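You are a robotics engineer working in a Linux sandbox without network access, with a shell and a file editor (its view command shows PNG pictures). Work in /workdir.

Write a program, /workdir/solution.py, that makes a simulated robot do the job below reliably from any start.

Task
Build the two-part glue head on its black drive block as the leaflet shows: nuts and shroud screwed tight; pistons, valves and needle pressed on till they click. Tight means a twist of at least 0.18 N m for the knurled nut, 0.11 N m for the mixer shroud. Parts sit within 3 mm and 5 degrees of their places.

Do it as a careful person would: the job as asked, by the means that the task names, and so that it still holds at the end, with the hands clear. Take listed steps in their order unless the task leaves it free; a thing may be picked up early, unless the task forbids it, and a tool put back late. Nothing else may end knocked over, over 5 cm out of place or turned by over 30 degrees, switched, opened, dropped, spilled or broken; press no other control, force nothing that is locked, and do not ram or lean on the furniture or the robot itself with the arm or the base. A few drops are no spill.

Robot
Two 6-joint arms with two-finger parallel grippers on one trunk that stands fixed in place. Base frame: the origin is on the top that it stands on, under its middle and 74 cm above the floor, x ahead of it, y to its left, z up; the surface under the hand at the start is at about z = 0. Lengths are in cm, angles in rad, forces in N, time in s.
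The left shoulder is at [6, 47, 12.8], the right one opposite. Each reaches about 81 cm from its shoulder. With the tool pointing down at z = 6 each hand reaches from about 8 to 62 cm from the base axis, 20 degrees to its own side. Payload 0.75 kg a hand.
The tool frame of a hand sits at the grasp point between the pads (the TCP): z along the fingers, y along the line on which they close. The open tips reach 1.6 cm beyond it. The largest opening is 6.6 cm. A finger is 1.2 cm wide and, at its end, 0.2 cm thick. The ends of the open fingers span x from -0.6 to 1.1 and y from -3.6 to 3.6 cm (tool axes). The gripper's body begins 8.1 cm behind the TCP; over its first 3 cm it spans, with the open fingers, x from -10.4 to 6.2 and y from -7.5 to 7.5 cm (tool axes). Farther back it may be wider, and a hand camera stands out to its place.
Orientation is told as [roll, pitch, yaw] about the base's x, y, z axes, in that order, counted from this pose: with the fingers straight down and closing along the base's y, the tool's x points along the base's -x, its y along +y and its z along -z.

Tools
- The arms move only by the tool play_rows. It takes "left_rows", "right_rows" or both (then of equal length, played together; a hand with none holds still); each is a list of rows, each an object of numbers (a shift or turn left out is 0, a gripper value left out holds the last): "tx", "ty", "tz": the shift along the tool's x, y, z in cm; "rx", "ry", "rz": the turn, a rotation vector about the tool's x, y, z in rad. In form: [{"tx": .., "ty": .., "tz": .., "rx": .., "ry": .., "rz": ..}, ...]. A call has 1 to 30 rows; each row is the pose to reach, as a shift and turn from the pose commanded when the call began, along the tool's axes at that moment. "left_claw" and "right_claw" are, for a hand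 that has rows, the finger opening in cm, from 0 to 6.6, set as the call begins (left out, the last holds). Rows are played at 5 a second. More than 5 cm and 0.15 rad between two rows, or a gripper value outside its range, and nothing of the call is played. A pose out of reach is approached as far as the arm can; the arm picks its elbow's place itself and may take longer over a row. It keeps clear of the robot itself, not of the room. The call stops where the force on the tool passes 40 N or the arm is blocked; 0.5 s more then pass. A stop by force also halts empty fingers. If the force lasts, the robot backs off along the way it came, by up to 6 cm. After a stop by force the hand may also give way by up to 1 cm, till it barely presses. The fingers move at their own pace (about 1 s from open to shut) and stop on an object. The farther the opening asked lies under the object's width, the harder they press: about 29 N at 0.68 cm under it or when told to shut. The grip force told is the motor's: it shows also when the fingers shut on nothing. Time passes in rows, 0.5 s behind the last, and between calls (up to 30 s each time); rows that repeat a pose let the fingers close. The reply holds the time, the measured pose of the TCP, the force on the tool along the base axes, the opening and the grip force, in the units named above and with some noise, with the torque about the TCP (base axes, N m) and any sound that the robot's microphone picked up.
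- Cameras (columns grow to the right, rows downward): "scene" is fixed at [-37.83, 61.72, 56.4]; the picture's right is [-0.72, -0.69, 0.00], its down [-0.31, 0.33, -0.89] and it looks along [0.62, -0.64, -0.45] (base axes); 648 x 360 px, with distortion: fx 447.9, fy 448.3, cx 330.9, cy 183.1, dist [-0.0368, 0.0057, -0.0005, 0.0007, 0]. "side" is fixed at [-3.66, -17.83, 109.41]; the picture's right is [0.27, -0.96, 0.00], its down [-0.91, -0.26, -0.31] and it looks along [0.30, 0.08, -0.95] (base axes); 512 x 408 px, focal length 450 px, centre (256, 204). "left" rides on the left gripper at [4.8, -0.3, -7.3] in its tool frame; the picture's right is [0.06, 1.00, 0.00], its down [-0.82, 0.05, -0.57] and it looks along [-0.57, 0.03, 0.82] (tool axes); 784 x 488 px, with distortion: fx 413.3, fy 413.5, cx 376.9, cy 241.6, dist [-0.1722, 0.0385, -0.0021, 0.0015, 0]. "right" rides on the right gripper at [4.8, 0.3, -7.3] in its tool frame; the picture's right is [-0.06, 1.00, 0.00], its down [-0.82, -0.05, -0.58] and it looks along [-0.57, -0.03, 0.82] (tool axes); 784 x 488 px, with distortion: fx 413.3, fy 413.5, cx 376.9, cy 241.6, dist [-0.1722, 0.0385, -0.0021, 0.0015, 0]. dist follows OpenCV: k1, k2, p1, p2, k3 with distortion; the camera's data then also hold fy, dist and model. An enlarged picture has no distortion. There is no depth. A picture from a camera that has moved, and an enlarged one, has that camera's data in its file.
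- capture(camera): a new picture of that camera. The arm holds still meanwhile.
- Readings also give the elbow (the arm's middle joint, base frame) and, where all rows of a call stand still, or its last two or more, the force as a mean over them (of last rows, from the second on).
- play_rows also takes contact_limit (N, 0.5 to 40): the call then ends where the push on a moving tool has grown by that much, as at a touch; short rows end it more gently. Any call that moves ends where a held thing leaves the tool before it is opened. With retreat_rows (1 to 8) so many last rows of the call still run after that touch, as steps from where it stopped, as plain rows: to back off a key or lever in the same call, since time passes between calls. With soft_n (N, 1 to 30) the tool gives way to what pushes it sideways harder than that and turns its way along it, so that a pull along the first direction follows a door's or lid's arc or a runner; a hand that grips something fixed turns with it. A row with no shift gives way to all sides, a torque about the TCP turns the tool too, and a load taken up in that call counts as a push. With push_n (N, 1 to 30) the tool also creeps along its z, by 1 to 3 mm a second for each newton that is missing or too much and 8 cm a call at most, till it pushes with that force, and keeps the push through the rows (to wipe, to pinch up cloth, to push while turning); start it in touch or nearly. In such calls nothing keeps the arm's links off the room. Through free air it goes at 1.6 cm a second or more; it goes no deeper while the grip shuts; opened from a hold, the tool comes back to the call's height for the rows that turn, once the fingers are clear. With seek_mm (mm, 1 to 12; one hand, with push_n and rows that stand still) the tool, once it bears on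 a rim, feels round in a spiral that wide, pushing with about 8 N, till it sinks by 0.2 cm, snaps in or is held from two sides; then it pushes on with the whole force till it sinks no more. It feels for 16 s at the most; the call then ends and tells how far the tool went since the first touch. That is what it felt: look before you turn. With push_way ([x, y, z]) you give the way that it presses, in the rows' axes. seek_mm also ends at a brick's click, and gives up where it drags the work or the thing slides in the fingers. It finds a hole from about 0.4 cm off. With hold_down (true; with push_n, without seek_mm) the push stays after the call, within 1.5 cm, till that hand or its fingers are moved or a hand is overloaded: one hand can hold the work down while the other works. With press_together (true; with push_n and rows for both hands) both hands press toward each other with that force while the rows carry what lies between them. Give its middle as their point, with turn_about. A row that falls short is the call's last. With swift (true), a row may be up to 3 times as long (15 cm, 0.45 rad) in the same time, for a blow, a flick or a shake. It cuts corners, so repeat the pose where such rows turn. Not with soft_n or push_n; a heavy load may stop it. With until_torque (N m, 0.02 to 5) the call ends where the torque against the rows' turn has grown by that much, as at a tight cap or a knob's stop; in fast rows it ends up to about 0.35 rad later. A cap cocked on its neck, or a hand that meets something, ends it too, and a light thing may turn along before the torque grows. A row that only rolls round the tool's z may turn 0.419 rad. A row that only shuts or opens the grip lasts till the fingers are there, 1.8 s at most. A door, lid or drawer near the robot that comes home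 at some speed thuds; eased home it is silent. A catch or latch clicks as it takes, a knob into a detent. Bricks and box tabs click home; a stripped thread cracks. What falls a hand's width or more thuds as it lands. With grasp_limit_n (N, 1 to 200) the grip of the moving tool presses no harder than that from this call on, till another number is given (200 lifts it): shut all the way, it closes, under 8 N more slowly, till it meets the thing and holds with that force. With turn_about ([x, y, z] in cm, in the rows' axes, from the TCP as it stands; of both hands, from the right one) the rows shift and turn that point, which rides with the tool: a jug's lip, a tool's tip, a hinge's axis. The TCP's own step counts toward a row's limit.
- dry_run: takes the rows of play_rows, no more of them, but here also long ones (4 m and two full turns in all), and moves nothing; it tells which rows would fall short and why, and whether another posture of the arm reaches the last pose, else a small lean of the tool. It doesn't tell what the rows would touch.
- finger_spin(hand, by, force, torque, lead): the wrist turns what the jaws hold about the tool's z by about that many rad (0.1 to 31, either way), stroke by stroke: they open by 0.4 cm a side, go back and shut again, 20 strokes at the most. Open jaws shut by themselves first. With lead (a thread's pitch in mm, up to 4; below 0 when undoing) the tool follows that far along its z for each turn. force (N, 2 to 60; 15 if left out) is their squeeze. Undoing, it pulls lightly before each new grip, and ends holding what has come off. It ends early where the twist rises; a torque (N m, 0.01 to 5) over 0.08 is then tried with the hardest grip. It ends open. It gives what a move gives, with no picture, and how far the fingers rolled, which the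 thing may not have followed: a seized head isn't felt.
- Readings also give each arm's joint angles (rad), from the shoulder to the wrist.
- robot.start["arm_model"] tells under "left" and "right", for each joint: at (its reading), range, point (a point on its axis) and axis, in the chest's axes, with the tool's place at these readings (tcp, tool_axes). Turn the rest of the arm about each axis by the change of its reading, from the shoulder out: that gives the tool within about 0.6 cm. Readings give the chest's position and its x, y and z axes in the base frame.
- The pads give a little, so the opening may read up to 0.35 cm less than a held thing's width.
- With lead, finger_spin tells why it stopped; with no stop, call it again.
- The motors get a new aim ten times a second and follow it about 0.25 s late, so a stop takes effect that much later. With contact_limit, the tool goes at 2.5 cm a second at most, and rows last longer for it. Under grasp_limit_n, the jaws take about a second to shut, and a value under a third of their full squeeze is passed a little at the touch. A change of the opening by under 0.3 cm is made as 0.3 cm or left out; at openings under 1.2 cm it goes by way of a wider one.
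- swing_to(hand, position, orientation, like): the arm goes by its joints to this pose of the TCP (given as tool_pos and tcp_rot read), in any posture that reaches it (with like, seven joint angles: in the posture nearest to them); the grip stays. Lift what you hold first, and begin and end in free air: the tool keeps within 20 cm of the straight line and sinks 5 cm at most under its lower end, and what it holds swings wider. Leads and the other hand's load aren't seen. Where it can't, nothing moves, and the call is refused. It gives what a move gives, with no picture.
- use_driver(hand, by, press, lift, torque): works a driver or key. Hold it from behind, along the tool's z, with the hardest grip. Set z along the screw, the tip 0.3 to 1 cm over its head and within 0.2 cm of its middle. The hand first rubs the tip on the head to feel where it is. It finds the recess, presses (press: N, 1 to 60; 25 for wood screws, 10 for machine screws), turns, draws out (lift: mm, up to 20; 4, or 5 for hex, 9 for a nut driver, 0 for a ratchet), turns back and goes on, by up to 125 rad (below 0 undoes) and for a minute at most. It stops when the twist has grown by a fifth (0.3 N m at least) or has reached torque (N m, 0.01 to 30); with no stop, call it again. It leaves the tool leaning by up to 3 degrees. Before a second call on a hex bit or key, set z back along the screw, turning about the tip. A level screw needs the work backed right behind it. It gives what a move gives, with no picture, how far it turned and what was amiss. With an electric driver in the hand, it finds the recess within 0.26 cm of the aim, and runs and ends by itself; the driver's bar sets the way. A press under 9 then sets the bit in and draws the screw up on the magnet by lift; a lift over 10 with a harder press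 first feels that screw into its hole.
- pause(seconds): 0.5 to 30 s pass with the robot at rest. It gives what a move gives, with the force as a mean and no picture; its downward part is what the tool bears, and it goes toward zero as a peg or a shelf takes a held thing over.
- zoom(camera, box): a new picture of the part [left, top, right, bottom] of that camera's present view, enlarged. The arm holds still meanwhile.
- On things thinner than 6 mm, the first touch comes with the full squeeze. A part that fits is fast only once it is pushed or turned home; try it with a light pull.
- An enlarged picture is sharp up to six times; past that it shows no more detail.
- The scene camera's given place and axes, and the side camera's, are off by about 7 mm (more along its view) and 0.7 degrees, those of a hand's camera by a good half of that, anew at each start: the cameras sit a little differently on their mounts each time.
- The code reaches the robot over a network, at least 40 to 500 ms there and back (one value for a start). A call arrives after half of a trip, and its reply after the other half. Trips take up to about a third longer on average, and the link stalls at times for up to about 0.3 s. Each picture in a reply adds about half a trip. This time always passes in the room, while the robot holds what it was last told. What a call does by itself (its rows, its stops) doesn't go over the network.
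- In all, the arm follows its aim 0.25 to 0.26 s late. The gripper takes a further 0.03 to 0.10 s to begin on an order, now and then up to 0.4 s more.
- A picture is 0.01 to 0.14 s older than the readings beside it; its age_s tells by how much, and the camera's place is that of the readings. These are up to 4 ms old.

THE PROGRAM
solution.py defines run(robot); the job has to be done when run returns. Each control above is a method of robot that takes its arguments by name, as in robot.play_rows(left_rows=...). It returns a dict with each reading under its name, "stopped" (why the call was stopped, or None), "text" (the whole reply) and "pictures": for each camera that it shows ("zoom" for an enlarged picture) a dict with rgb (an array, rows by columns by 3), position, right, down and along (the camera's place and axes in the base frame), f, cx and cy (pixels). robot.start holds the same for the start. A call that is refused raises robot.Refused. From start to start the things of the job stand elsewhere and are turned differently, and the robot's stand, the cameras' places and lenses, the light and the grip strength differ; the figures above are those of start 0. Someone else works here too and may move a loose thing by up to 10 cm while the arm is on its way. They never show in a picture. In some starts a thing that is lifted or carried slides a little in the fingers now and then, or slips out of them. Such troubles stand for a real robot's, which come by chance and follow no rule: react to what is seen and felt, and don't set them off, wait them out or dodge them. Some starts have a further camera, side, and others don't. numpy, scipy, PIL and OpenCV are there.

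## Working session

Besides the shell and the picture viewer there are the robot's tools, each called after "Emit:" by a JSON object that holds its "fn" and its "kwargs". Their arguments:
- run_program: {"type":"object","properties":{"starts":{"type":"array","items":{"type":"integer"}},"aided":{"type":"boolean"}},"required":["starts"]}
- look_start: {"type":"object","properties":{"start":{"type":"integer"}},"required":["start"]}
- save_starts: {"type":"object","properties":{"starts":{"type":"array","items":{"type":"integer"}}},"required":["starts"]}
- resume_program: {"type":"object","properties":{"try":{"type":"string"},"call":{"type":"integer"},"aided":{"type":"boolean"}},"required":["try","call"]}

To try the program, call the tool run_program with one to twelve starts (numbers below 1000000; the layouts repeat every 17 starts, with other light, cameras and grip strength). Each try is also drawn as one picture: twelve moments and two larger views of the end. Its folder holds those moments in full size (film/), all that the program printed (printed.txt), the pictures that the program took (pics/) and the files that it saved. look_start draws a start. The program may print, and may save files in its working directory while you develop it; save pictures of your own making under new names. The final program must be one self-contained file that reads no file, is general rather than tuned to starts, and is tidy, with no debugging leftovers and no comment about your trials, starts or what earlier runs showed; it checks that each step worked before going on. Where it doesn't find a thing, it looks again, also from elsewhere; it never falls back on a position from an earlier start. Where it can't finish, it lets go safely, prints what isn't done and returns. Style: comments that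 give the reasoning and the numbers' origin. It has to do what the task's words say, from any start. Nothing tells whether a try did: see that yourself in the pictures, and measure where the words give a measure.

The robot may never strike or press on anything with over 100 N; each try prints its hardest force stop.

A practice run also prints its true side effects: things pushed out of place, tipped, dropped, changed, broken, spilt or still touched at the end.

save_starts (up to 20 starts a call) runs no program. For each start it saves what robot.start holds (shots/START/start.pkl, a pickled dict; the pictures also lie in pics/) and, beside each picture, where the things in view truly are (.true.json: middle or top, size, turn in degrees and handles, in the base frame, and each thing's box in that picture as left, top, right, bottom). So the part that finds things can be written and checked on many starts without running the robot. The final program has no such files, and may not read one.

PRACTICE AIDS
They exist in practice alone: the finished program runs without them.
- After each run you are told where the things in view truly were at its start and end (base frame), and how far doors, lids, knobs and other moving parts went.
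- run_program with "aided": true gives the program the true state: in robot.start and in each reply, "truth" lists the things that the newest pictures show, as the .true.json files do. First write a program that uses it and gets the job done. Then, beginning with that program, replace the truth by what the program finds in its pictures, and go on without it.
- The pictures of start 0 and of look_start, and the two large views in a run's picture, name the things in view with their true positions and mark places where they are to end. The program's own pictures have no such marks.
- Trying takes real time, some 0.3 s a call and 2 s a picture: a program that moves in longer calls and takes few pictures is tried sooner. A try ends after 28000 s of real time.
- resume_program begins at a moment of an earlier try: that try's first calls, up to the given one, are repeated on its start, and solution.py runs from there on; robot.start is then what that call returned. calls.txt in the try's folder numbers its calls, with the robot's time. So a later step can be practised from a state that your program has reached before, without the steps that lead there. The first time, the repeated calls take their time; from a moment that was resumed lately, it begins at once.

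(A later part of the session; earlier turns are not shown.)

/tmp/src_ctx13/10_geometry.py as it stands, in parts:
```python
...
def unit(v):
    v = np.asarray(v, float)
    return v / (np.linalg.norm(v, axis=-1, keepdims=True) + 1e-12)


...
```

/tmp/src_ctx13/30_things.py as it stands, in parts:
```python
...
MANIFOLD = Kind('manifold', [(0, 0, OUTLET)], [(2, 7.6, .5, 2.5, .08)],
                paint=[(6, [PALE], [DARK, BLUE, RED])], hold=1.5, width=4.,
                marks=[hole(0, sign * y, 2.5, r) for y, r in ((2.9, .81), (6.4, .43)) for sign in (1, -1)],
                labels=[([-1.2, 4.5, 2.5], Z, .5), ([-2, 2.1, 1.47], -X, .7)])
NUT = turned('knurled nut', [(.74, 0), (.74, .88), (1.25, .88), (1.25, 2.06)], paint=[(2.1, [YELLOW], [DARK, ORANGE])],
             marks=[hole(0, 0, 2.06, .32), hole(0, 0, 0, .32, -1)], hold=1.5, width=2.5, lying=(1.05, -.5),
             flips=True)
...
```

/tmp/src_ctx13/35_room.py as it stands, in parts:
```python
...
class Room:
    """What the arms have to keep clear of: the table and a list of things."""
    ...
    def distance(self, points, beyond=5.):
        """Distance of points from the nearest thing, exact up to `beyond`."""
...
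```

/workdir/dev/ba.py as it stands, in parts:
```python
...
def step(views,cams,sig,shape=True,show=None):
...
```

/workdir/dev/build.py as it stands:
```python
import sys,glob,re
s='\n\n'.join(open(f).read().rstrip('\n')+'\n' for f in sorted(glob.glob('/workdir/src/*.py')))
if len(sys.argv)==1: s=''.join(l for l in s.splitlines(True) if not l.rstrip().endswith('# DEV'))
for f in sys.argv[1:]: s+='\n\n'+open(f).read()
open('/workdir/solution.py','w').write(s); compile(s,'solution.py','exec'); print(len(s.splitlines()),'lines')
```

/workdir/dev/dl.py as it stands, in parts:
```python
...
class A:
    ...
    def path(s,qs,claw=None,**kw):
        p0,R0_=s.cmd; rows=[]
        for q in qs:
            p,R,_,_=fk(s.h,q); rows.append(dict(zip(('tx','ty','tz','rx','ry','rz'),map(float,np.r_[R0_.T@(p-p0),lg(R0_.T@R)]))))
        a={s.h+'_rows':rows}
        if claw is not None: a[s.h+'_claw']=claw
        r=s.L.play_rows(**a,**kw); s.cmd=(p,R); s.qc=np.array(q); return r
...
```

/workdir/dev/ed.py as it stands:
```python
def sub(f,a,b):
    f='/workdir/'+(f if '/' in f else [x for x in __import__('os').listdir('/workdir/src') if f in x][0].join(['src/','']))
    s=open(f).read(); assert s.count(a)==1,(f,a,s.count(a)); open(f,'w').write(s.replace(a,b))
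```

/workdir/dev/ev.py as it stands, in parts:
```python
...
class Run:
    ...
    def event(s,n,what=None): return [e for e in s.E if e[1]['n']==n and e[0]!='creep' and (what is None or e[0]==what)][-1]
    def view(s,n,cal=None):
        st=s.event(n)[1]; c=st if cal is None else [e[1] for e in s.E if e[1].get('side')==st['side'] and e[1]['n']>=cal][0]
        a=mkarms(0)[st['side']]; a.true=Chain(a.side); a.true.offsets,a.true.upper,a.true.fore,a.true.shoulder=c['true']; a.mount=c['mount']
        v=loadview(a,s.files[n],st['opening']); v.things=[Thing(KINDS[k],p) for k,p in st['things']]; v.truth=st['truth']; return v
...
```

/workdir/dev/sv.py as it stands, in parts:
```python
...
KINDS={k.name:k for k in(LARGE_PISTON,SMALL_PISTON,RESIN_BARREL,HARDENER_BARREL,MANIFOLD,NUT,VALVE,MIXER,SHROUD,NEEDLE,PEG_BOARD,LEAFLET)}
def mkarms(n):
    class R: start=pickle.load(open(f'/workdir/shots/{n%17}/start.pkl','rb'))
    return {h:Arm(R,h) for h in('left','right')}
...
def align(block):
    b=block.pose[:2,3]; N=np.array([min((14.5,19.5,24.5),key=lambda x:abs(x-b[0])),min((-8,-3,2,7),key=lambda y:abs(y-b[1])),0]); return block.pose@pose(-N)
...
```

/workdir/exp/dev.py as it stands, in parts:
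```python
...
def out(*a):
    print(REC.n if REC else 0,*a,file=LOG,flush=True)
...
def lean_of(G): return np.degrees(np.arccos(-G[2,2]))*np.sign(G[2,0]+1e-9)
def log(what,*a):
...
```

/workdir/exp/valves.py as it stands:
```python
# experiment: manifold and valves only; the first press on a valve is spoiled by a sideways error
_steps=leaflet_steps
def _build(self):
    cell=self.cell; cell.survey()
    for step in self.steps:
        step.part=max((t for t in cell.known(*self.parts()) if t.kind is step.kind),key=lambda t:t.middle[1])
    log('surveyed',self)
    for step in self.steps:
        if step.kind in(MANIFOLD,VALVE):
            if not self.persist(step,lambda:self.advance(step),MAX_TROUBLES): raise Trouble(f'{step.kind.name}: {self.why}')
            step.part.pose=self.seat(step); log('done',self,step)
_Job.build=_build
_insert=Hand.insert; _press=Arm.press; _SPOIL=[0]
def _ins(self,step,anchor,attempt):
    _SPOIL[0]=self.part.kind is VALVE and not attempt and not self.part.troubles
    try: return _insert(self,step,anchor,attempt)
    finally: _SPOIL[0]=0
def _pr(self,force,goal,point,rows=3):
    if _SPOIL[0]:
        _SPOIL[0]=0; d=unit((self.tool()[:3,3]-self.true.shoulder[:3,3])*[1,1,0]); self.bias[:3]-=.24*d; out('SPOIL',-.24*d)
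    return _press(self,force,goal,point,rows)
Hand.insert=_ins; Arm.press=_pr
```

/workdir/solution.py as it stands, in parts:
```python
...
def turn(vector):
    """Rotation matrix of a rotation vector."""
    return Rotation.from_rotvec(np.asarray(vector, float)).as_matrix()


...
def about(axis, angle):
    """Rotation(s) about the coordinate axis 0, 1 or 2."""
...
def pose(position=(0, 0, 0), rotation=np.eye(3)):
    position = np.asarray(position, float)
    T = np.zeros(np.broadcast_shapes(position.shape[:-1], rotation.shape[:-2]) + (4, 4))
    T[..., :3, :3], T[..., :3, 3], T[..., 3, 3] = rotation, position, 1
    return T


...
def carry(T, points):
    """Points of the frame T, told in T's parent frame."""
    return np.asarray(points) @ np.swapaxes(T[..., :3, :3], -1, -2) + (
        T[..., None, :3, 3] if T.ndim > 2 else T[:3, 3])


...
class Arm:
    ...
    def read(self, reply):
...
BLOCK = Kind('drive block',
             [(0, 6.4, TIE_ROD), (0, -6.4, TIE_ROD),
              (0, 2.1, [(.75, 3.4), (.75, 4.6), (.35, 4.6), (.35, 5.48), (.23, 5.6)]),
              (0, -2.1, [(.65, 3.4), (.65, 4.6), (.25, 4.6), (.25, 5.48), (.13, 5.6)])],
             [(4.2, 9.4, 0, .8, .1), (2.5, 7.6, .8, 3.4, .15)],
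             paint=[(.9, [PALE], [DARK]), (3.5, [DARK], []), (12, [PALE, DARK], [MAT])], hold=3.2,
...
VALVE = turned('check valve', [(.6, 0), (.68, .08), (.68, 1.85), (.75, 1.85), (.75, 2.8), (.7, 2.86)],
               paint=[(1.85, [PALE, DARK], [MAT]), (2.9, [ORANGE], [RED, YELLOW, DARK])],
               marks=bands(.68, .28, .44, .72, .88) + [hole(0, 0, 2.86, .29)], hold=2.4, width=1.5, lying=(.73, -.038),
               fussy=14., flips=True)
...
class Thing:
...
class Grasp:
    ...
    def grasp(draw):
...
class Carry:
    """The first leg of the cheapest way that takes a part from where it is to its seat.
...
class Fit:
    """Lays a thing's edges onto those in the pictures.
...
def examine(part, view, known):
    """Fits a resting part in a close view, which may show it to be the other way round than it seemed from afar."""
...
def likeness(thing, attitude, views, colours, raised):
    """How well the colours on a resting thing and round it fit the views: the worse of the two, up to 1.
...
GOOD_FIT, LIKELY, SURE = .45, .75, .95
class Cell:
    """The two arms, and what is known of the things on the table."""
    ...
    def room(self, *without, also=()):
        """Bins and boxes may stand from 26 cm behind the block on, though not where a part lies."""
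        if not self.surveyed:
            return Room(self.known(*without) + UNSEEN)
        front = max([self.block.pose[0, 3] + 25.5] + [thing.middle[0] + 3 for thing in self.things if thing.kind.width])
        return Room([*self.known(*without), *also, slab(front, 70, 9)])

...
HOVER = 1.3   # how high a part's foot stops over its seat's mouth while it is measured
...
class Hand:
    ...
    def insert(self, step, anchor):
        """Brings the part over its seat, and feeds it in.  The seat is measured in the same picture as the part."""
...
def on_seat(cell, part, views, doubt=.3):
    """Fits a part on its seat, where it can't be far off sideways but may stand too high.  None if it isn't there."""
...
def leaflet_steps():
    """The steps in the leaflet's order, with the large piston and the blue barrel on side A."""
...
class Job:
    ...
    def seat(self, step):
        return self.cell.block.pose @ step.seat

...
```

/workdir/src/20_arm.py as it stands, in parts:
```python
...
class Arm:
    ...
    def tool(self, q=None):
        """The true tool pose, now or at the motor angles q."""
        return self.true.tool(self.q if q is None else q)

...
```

View /tmp/a.png

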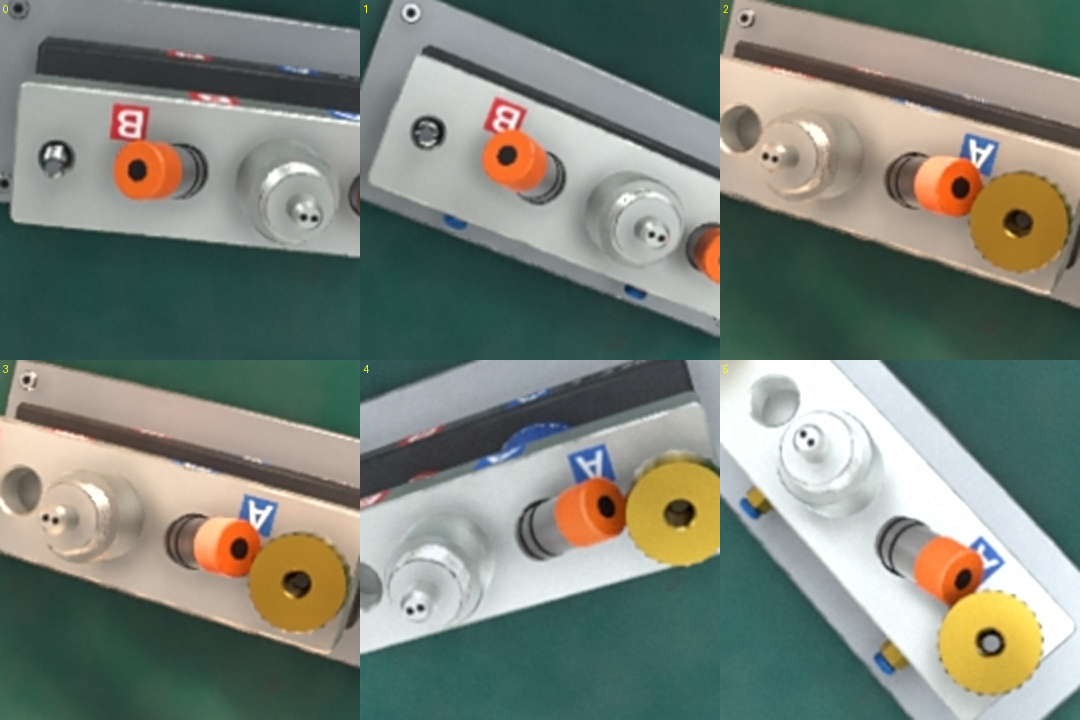

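```bash
cd /workdir && cat > /tmp/e.py <<'E'
import sys; sys.path.insert(0,'/workdir/dev')
from ed import sub
sub('75_screw','''def hover_over(''','''def cocked(cell, part, mouth, views):
    """Fits a part that has tipped over with its foot still in the mouth of its seat.  None if it hasn't."""
    tips = [tilt * about(2, heading)[:, 0] for tilt in (.4, .75, 1.1) for heading in np.arange(8) * np.pi / 4]
    fits = [Fit(Thing(part.kind, mouth @ pose(.2 * Z, turn(tip)) @ pose(-.5 * Z)), views, mouth,
                [.2, .2, .2, .15, .15, 1e-3], cell.known(part)) for tip in tips]
    fit = max(fits, key=lambda fit: fit.quality)
    log('seated', part, fit, views[-1])  # DEV
    return fit if fit.quality > GOOD_FIT + .1 else None


def hover_over(''')
E
python3 /tmp/e.py; python3 dev/build.py exp/dev.py >/dev/null && cat > /tmp/s.py <<'E'
import sys; sys.path.insert(0,'/workdir/dev')
from ev import *
import solution as S
last=[]
S.log=lambda w,p,f,v: last.append(f)
class C:
    def __init__(s,t): s.t=t
    def known(s,*w): return [t for t in s.t if t not in w]
import os
for f in sorted(glob.glob('runs/03[1-9]_*/log.txt')+glob.glob('runs/04*/log.txt')):
    txt=open(f).read().split('\n'); r=None
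    for i,l in enumerate(txt):
        if ' seated ' in l and 'TROUBLE' in txt[i-1]:
            if r is None: r=Run(f.split('/')[1])
            n=int(l.split()[0]); e=r.event(n,'seated'); ns=[x[1]['n'] for x in r.E if x[0]=='picture' and x[1]['n']<=n][-2:]
            if ns[0]<int(txt[i-1].split()[0]): continue
            V=[r.view(k) for k in ns]; T=V[-1].things; kind=KINDS[e[2]['kind']]
            part=min((t for t in T if t.kind is kind),key=lambda t:np.linalg.norm(t.pose[:3,3]-e[2]['prior'][:3,3]))
            B=[t for t in T if t.kind is BLOCK][0]
            st=min((s for s in leaflet_steps() if s.kind is kind),key=lambda s:np.linalg.norm((B.pose@s.seat)[:2,3]-part.pose[:2,3]))
            t0=time.time(); S.cocked(C(T),part,B.pose@st.seat@pose(Z*st.entry),V); fit=last[-1]
            tr=[o for o in V[-1].truth if o['name']==kind.name]; m=Thing(kind,fit.pose).middle; A=align(B)
            o=min(tr,key=lambda o:np.linalg.norm(carry(A,o['centre'])-m)) if tr else None
            print(f[5:-8],n,kind.name,'seatq %.2f'%e[2]['quality'],'q %.2f a %.0f tilt %.0f'%(fit.quality,fit.amount,np.degrees(np.arccos(fit.pose[2,2]))),o and (o['tilt'],m-carry(A,o['centre'])),'%.1fs'%(time.time()-t0))
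E
OMP_NUM_THREADS=1 python3 /tmp/s.py
```

```text
031_start19 139 large piston seatq 0.21 q 0.30 a 64 tilt 9 (90, array([-0.41,  1.73,  1.22])) 0.5s
031_start19 185 large piston seatq 0.32 q 0.37 a 83 tilt 34 (90, array([-0.48,  1.13,  1.2 ])) 0.5s
031_start19 191 large piston seatq 0.29 q 0.32 a 86 tilt 55 (90, array([-0.56,  0.83,  1.11])) 0.4s
031_start19 237 large piston seatq 0.31 q 0.33 a 90 tilt 13 (90, array([-1.03,  1.44,  1.55])) 0.5s
031_start19 280 large piston seatq 0.27 q 0.31 a 92 tilt 11 (90, array([-0.94,  1.46,  1.24])) 0.5s
031_start19 326 large piston seatq 0.36 q 0.38 a 83 tilt 34 (90, array([-0.48,  1.09,  1.12])) 0.5s
031_start19 332 large piston seatq 0.26 q 0.26 a 92 tilt 28 (90, array([-0.58,  1.8 ,  1.13])) 0.5s
031_start19 376 large piston seatq 0.22 q 0.29 a 101 tilt 37 (90, array([-0.48,  1.88,  1.24])) 0.5s
031_start19 423 large piston seatq 0.31 q 0.32 a 90 tilt 35 (90, array([-0.78,  1.47,  1.05])) 0.5s
039_start9 269 knurled nut seatq 0.17 q 0.30 a 62 tilt 36 (90, array([  8.34, -17.2 ,  10.78])) 0.4s
040_start4 261 small piston seatq 0.66 q 0.61 a 40 tilt 24 (0, array([-0.04, -0.09,  0.45])) 0.4s
040_start9 318 knurled nut seatq 0.15 q 0.36 a 53 tilt 79 (0, array([-4.7 , 27.15, 11.01])) 0.4s
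041_start93 375 check valve seatq 0.50 q 0.68 a 65 tilt 49 (48, array([ 0.07, -0.01, -0.06])) 0.6s
041_start93 432 check valve seatq 0.42 q 0.51 a 71 tilt 53 (65, array([0.05, 0.08, 0.08])) 0.6s
041_start98 406 check valve seatq 0.53 q 0.71 a 72 tilt 56 (56, array([-0.01, -0.01, -0.13])) 0.6s
041_start98 410 check valve seatq 0.55 q 0.68 a 72 tilt 56 (56, array([-0.02, -0.01, -0.  ])) 0.6s
041_start98 414 check valve seatq 0.49 q 0.69 a 70 tilt 56 (56, array([-0.02, -0.04, -0.2 ])) 0.6s
041_start98 424 check valve seatq 0.54 q 0.70 a 74 tilt 56 (56, array([-0.03, -0.01, -0.07])) 0.6s
041_start98 428 check valve seatq 0.56 q 0.68 a 70 tilt 56 (56, array([-0.01, -0.01, -0.12])) 0.7s
041_start98 516 check valve seatq 0.43 q 0.57 a 68 tilt 74 (82, array([ 0.02,  0.11, -0.17])) 0.7s
042_start45 225 check valve seatq 0.41 q 0.64 a 65 tilt 36 (35, array([ 0.03,  0.04, -0.15])) 0.6s
042_start45 235 check valve seatq 0.47 q 0.65 a 78 tilt 35 (35, array([ 0.01,  0.01, -0.07])) 0.6s
042_start45 245 check valve seatq 0.44 q 0.69 a 72 tilt 35 (35, array([ 0.01,  0.03, -0.1 ])) 0.6s
042_start45 255 check valve seatq 0.47 q 0.67 a 79 tilt 35 (35, array([ 0.03,  0.03, -0.04])) 0.6s
042_start45 265 check valve seatq 0.48 q 0.70 a 75 tilt 35 (35, array([0.03, 0.03, 0.04])) 0.6s
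042_start45 313 check valve seatq 0.36 q 0.64 a 69 tilt 36 (35, array([-0.  ,  0.02, -0.  ])) 0.6s
042_start45 356 check valve seatq 0.49 q 0.66 a 79 tilt 69 (68, array([ 0.02,  0.05, -0.08])) 0.6s
042_start45 410 check valve seatq 0.52 q 0.69 a 80 tilt 70 (68, array([ 0.01,  0.02, -0.04])) 0.6s
```

```bash
cd /workdir && cat src/40_grasps.py
```

```text
# ---------------------------------------------------------------- choosing grasps
# The fingers close across a part's axis, and the hand may lean against that axis by any angle.  A
# lying part is taken with a slanted hand, which is slanted the other way once the part is upright.

LEANS = np.radians([0, 12, 24, 35, 45, 55, 68, 90, 112, 125, 140, 180,
                    -12, -24, -35, -45, -55, -68, -90, -112, -125, -140])
SPARE = .7   # the least by which the fingers open wider than the part


class Grasp:
    """A way to hold a part: the tool's pose in the part's frame, and what speaks against it."""

    def __init__(self, frame, hold, pinch, width, cost, makeshift=False):
        R = frame @ TOOL_DOWN
        self.pose = pose(Z * hold - R @ pinch, R)
        self.hold, self.width, self.cost, self.makeshift = hold, width, cost, makeshift


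def proper_grasps(kind):
    """The grasps in which a part can be built in."""
    if kind is MANIFOLD:   # by its sides, or from anywhere by its round boss
        holds = ([(heading, kind.hold, kind.width, 0) for heading in (np.pi / 2, -np.pi / 2)]
                 + [(heading, 3.5, 2.56, 1.5) for heading in np.arange(0, 6.28, np.pi / 6)])
    else:
        holds = [(0, kind.hold, kind.width, 0)]
    # The part's axis passes through the middle of the pads, or nearer their tips if it lies low.
    # With a positive lean the camera is above the hand at the seat, and sees more.
    return [Grasp(about(2, heading) @ about(1, lean), hold, [across, 0, along], width,
                  cost + more + abs(np.sin(lean)) + .4 * (lean < 0))
            for heading, hold, width, cost in holds for across, along, more in ((.2, .9, 0), (.3, 1.2, .5))
            for lean in LEANS if kind is not MANIFOLD or abs(lean) < 1]


def overturning_grasps(kind):
    """Grasps by the foot of a part that stands upside down, which only serve to move it or lay it down."""
    width = max(kind.foot, kind.width)   # leaning pads reach down to its wider end
    return [Grasp(about(1, np.pi - lean), .55, [.2, 0, 1], width, 1, True) for lean in LEANS if abs(lean) < 1.3]


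def makeshift_grasps(arms, room, kind, where):
    """Grasps that only take a lying part out of a tight corner: off its middle, askew or by its ends.

    They are found by drawing many at random, and again near the best of those.
    """
    first, last = (.4, .9) if kind is NEEDLE else (.5, kind.height - .4)
    by_ends = kind is not NEEDLE and kind.height + SPARE < OPEN

    def grasp(draw):
        hold, skew, lean, across, along, side, way = draw
        hold, skew, width = first + hold * (last - first), skew - .5, max(kind.width, kind.foot)
        if by_ends and way > .7:
            hold, skew, width = kind.height / 2, skew / 2 + np.pi / 2, kind.height
        frame = about(0, skew) @ about(1, (.6 + 1.95 * lean) * (1 if side > .5 else -1))
        askew = min(abs(skew), abs(skew - np.pi / 2))
        return Grasp(frame, hold, [.65 * across - .05, 0, 1 + .35 * along], width + 1.6 * askew, 1 + 2 * askew, True)

    draws = CHANCE.random((400, 7))
    for spread in .15, .08, .04, 0:
        grasps = [grasp(draw) for draw in draws]
        costs = Station(arms, room, grasps, kind, where, least=-3).costs.min(0) + [g.cost for g in grasps]
        best = np.argsort(costs)[:15]
        draws = np.r_[draws[best], np.clip(np.repeat(draws[best], 12, 0) + CHANCE.normal(0, spread, (180, 7)), 0, 1)]
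    return [grasps[i] for i in best]


def rolls_of(kind, where, step):
    """The poses of a part that look the same, as far as a grasp can make use of them, and their costs."""
    if kind is MANIFOLD:
        angles = costs = np.zeros(1)
    elif is_lying(where):   # the fingers have to close nearly level
        slopes = np.tile([0, .15, -.15, .3, -.3], 2)
        angles, costs = np.arctan2(where[2, 1], where[2, 0]) + np.repeat([0, np.pi], 5) + slopes, 3 * np.abs(slopes)
    else:
        angles = np.arange(0, 6.28, step)
        costs = 0 * angles
    return where @ pose(rotation=about(2, angles)), costs


def reach_costs(arm, room, tools, openings, rise, least):
    """What speaks against coming down to each tool pose from `rise` above; inf if it can't be done."""
    costs = np.full(len(tools), np.inf)
    good = np.flatnonzero(tools[:, 2, 2] < -.3)
    q = arm.solve(np.array([tools[good], *way_up(tools[good], rise / 2), way_up(tools[good], rise)[-1]]))
    joints = joint_room(q).min(0)
    fine = (joints > 0) & (np.nan_to_num(np.abs(np.diff(q, axis=0))).max((0, 2), initial=0) < .6)
    if fine.any():
        good, q, joints = good[fine], q[:, fine], joints[fine]
        clear = np.min([room.clearance(arm, level, openings[good]) for level in q]
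                       + [room.clearance(arm, q[0], openings[good] - SPARE)], axis=0)
        # Near the stretched arm and the straight wrist, small steps of the tool are large ones of the joints.
        awkward = (np.maximum(1 - joints / .06, 0) + np.maximum(1 - q[0, :, 2], 0) * 2
                   + np.maximum(.6 - q[0, :, 4], 0) * 2 + np.abs(q[0, :, 3]) * .15 + np.abs(q[0, :, 5]) * .05)
        tight = .5 / (np.maximum(clear, 0) + .15) - 40 * np.minimum(clear, 0)
        costs[good] = np.where(clear > least, awkward + tight, np.inf)
    return costs


class Station:
    """A pose at which a part is taken or left.  For each arm and grasp: its cost, and how the part is rolled.

    A clearance just under nothing only eats into the margins, and is let pass as a last resort.
    whim adds chance costs of up to that size, by which the hand comes from another side.
    """

    def __init__(self, arms, room, grasps, kind, where, rise=0., step=.2, least=-.15, whim=0.):
        self.pose = where
        # High enough for the fingertips to clear the part's highest point.
        self.rise = max(rise, 2.2 + max(where[2, 2] * (end - kind.hold) for end in (0, kind.height))
                        + kind.width / 2 * is_lying(where))
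        rolls, slopes = rolls_of(kind, where, step)
        usable = [i for i, grasp in enumerate(grasps) if not (grasp.makeshift and is_upright(where))]
        tools = np.concatenate([rolls @ grasps[i].pose for i in usable])
        openings = np.repeat([grasps[i].width + SPARE for i in usable], len(rolls))
        costs = np.full((len(arms), len(grasps), len(rolls)), np.inf)
        costs[:, usable] = np.reshape([reach_costs(arm, room, tools, openings, self.rise, least) for arm in arms],
                                      (len(arms), -1, len(rolls))) + slopes
        costs += whim / 2 * (CHANCE.random((len(arms), len(grasps), 1)) + CHANCE.random((len(arms), 1, len(rolls))))
        self.costs, self.rolled = costs.min(2), rolls[costs.argmin(2)]


def stopovers(room, kind, attitude):
    """Free places on the table at which a part can change hands or be taken anew."""
    lying = attitude in (LYING, ON_RIM)
    grid = np.array([[x, y, .6] for x in np.arange(13, 40., 1.5) for y in np.arange(-39, 39.1, 1.5)])
    size = 7.6 if kind is MANIFOLD else max(kind.height * lying, kind.width) / 2
    spare = room.distance(grid, 14.) - size
    best = {np.argmax(np.minimum(spare, 6) - .2 * np.linalg.norm(grid[:, :2] - wish, axis=1))
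            for wish in ([24, 15], [24, -15], [31, 0], [24, 30], [24, -30])}
    return [resting(kind, grid[i, :2], heading, attitude) for i in best if spare[i] > 1.5
            for heading in (np.arange(0, 6.28, np.pi / 3) if lying or kind is MANIFOLD else [0])]


class Carry:
    """The first leg of the cheapest way that takes a part from where it is to its seat.

    Setting it down on the way costs as much as a quite awkward grasp, and more if it is laid down, as
    it may roll.  If the seat isn't ready yet, `later` is the room as it will be by then, and the part
    only goes to a stopover.
    """

    def __init__(self, arms, room, kind, where, seat, rise, later=None, whim=0.):
        grasps = proper_grasps(kind)
        layovers = [(None, 0), (STANDING, 4.)]
        if kind is not MANIFOLD or is_lying(where):
            layovers.append((ON_RIM if kind is NUT else LYING, 6.))
        if not is_lying(where) and not is_upright(where):
            grasps += overturning_grasps(kind)
            layovers.append((UPSIDE_DOWN, 6.))
        start = Station(arms, room, grasps, kind, where, whim=whim)
        if is_lying(where) and kind is not MANIFOLD and start.costs.min() > 4:
            grasps += makeshift_grasps(arms, room, kind, where)
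            start = Station(arms, room, grasps, kind, where, whim=whim)
        stations, tolls = [start, Station(arms, later or room, grasps, kind, seat, rise, whim=whim)], [0, 0]
        stations[1].costs += kind.fussy * np.hypot(*np.array([grasp.pose[2, :2] for grasp in grasps]).T)
        for attitude, toll in layovers:
            if attitude is not None:
                more = [Station(arms, later or room, grasps, kind, place, step=.4)
                        for place in stopovers(later or room, kind, attitude)]
                stations, tolls = stations + more, tolls + [toll] * len(more)
            costs = np.array([station.costs for station in stations])
            legs = (costs[:, None] + costs + [grasp.cost for grasp in grasps]).reshape(len(costs), len(costs), -1)
            lengths = legs.min(2) + np.array(tolls)
            lengths[:, 0] = np.inf
            totals = lengths[0] + dijkstra(lengths.T, indices=1)
            if later:
                totals[1] = np.inf
            to = totals.argmin()
            if totals[to] < 7 + toll or np.isinf(start.costs).all():
                break
        arm, grasp = np.unravel_index(legs[0, to].argmin(), start.costs.shape)
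        self.cost, self.arm, self.grasp, self.to_seat = totals[to], arms[arm], grasps[grasp], to == 1
        self.start, self.goal = start.rolled[arm, grasp], stations[to].rolled[arm, grasp]
        self.lift, self.rise = start.rise, stations[to].rise
        self.c = start.costs[arm, grasp], stations[to].costs[arm, grasp]  # DEV
```

```bash
cd /workdir && cat > /tmp/e.py <<'E'
import sys; sys.path.insert(0,'/workdir/dev')
from ed import sub
sub('75_screw','''def cocked(cell, part, mouth, views):
    """Fits a part that has tipped over with its foot still in the mouth of its seat.  None if it hasn't."""''',
'''def cocked(cell, part, mouth, views):
    """Fits a part as if it had tipped over with its foot still in the mouth of its seat."""''')
sub('75_screw','''    return fit if fit.quality > GOOD_FIT + .1 else None
''','''    return fit
''')
sub('80_job','''            fit = on_seat(cell, part, views, .5)
            if fit:
''','''            fit, tipped = on_seat(cell, part, views, .5), cocked(cell, part, seat @ pose(Z * step.entry), views)
            if tipped.quality > (fit.quality + .1 if fit else GOOD_FIT + .05):
                part.pose, part.turned = tipped.pose, 0.
                return
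            if fit:
''')
sub('56_find','''            found = Thing(kind, fit.pose)
            fit.colour = likeness(found, attitude, views, colours, raised)
''','''            found = Thing(kind, fit.pose)
            if Room(known).distance(found.middle) < 0:   # the fit has slid onto a thing that is known
                continue
            fit.colour = likeness(found, attitude, views, colours, raised)
''')
E
python3 /tmp/e.py; python3 dev/build.py exp/dev.py >/dev/null; sed -n 1,50p src/35_room.py; cat > /tmp/s.py <<'E'
import sys; sys.path.insert(0,'/workdir/dev')
from ev import *
import solution as S
S.log=lambda *a:None
for name,ns in(('041_start93',(373,375)),('041_start98',(404,406)),('041_start98',(514,516)),('042_start45',(223,225)),('042_start45',(354,356))):
    r=Run(name); V=[r.view(k) for k in ns]; T=V[-1].things; e=r.event(ns[1],'seated')
    part=min((t for t in T if t.kind is VALVE),key=lambda t:np.linalg.norm(t.pose[:3,3]-e[2]['prior'][:3,3])); B=[t for t in T if t.kind is BLOCK][0]
    st=min((s for s in leaflet_steps() if s.kind is VALVE),key=lambda s:np.linalg.norm((B.pose@s.seat)[:2,3]-part.pose[:2,3]))
    c=Cell.__new__(Cell); c.things=T; c.block=B; c.surveyed=True; c.arms=list(mkarms(0).values())
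    fit=cocked(c,part,B.pose@st.seat@pose(Z*st.entry),V); part.pose=fit.pose
    p=Carry(c.arms,c.room(part),VALVE,part.pose,B.pose@st.seat,st.entry+HOVER)
    print(name,'tilt %.0f'%np.degrees(np.arccos(fit.pose[2,2])),p.cost,p.c,p.to_seat,p.arm.side,lean_of(p.grasp.pose),p.grasp.makeshift,p.lift, 'ex',examine(part,V[0],c.known(part)).quality)
E
OMP_NUM_THREADS=1 python3 /tmp/s.py
```

```text
# ---------------------------------------------------------------- keeping clear

def finger_balls():
    """One shut finger as balls.  Rows: z, its two edges in x, its inner and outer face in y."""
    sections = np.array([[1.5, -.35, .85, 0, .2], [.6, -.6, 1.1, .08, .42], [-.5, -.9, 1.3, .2, .8],
                         [-2, -1.5, 1.7, .35, 1.4], [-4, -2.3, 2.3, .55, 2.2], [-7, -2.8, 2.8, .7, 2.7]])[::-1]
    balls = []
    for z in (1.5, 1., .5, 0, -.6, -1.3, -2.2, -3.3, -4.6, -6.2):
        x0, x1, inner, outer = (np.interp(z, sections[:, 0], column) for column in sections.T[1:])
        r = (outer - inner) / 2
        balls += [[x, inner + r, z, r] for x in np.linspace(x0 + r, x1 - r, 3)]
    return np.array(balls)


FINGER = finger_balls()
# The rail of the fingers, the camera on +x, the housing on -x and the wrist, each with 0.4 cm to spare.
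HAND_BODY = np.array([[x, y, -9.3, 2.2] for x in (-1, .6) for y in np.linspace(-6.1, 6.1, 6)]
                     + [[4.9, 0, -8.3, 1.7], [3.2, 0, -10.5, 2], [-8.4, 0, -12, 3.7], [-4.4, 0, -12.5, 3.7],
                        [0, 0, -13, 4], [0, 0, -17, 4], [0, 0, -20.5, 4]])


JOINT_LEVERS = np.array([45., 45, 40, 18, 20, 9])   # cm that the hand sweeps per rad of each joint
CRUISING_HEIGHT = 8.   # clears the tallest loose part, wherever someone may have put it


def arm_balls(arm, postures, opening, load):
    """For each posture, the middles of the balls that fill hand, load and forearm; and their radii."""
    balls = np.concatenate([FINGER, FINGER * [1, -1, 1, 1], HAND_BODY] + [load] * (load is not None))
    spread = np.r_[np.repeat([.5, -.5], len(FINGER)), np.zeros(len(balls) - 2 * len(FINGER))]
    elbow, wrist, T = arm.true.links(np.atleast_2d(postures))
    hand = carry(T, balls[:, :3]) + spread[:, None] * (T[:, :3, 1] * np.reshape(opening, (-1, 1)))[:, None]
    forearm = wrist[:, None] + np.linspace(.15, .9, 5)[:, None] * (elbow - wrist)[:, None]
    return np.concatenate([hand, forearm], 1), np.r_[balls[:, 3], [4] * 5]


class Room:
    """What the arms have to keep clear of: the table and a list of things."""

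    def __init__(self, things):
        self.solids = [(inverse(thing.pose @ pose(centre)), np.array(half) - [r, r, 0], r, thing.margin,
                        carry(thing.pose, centre), np.linalg.norm(half))
                       for thing in things for centre, half, r in thing.kind.prisms]

    def distance(self, points, beyond=5.):
        """Distance of points from the nearest thing, exact up to `beyond`."""
        flat = points.reshape(-1, 3).astype(np.float32)
        nearest = np.full(len(flat), beyond, np.float32)
        for to_local, half, r, margin, centre, size in self.solids:
            reach = size + margin + beyond
            near = np.flatnonzero(np.abs(flat[:, 2] - centre[2]) < reach)
041_start93 tilt 49 12.29508416727341 (np.float64(5.751945757914012), np.float64(0.2781261504593428)) False left 45.0 False 3.212260475238482 ex 0.6957735065730722
041_start98 tilt 56 17.438996549267607 (np.float64(0.872878803422393), np.float64(1.1197396136780353)) False left 58.19144763913981 True 3.172747351064577 ex 0.7360657791509473
041_start98 tilt 74 17.620313207004692 (np.float64(1.3431209058162528), np.float64(0.8662641584904919)) False right -84.56057667080782 True 3.0583004623646253 ex 0.6294691576341261
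042_start45 tilt 36 1.7141798120173082 (np.float64(0.9378663841205954), np.float64(0.7763134278967126)) True right 0.0 False 3.274132620672727 ex 0.6632617954372367
042_start45 tilt 69 7.4952810565663945 (np.float64(0.9376362099243379), np.float64(0.29960545900065955)) False right 45.0 False 3.0919197426306475 ex 0.6965603001301391
```

```bash
cd /workdir && cat > /tmp/e.py <<'E'
import sys; sys.path.insert(0,'/workdir/dev')
from ed import sub
sub('56_find','distance(found.middle) < 0:','distance(found.middle) < -.3:')
sub('exp/valves.py','if step.kind in(MANIFOLD,VALVE)','if step.kind in(MANIFOLD,NUT,VALVE)')
sub('exp/valves.py','''def _ins(self,step,anchor,attempt):
    _SPOIL[0]=self.part.kind is VALVE and not attempt and not self.part.troubles
    try: return _insert(self,step,anchor,attempt)
    finally: _SPOIL[0]=0''','''_SEEN=[]
def _ins(self,step,anchor):
    if self.part.kind is VALVE and self.part not in _SEEN:
        _SEEN.append(self.part); _SPOIL[0]=(.24,.5)[len(_SEEN)-1]
        if len(_SEEN)==2: VALVE.fussy=0
    try: return _insert(self,step,anchor)
    finally: _SPOIL[0]=0; VALVE.fussy=14.''')
sub('exp/valves.py','''        _SPOIL[0]=0; d=unit((self.tool()[:3,3]-self.true.shoulder[:3,3])*[1,1,0]); self.bias[:3]-=.24*d; out('SPOIL',-.24*d)''',
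'''        d=_SPOIL[0]*unit((self.tool()[:3,3]-self.true.shoulder[:3,3])*[1,1,0]); _SPOIL[0]=0; self.bias[:3]-=d; out('SPOIL',-d)''')
E
python3 /tmp/e.py; python3 dev/build.py exp/dev.py exp/valves.py && python3 -c "import solution"
```

```text
2262 lines
```

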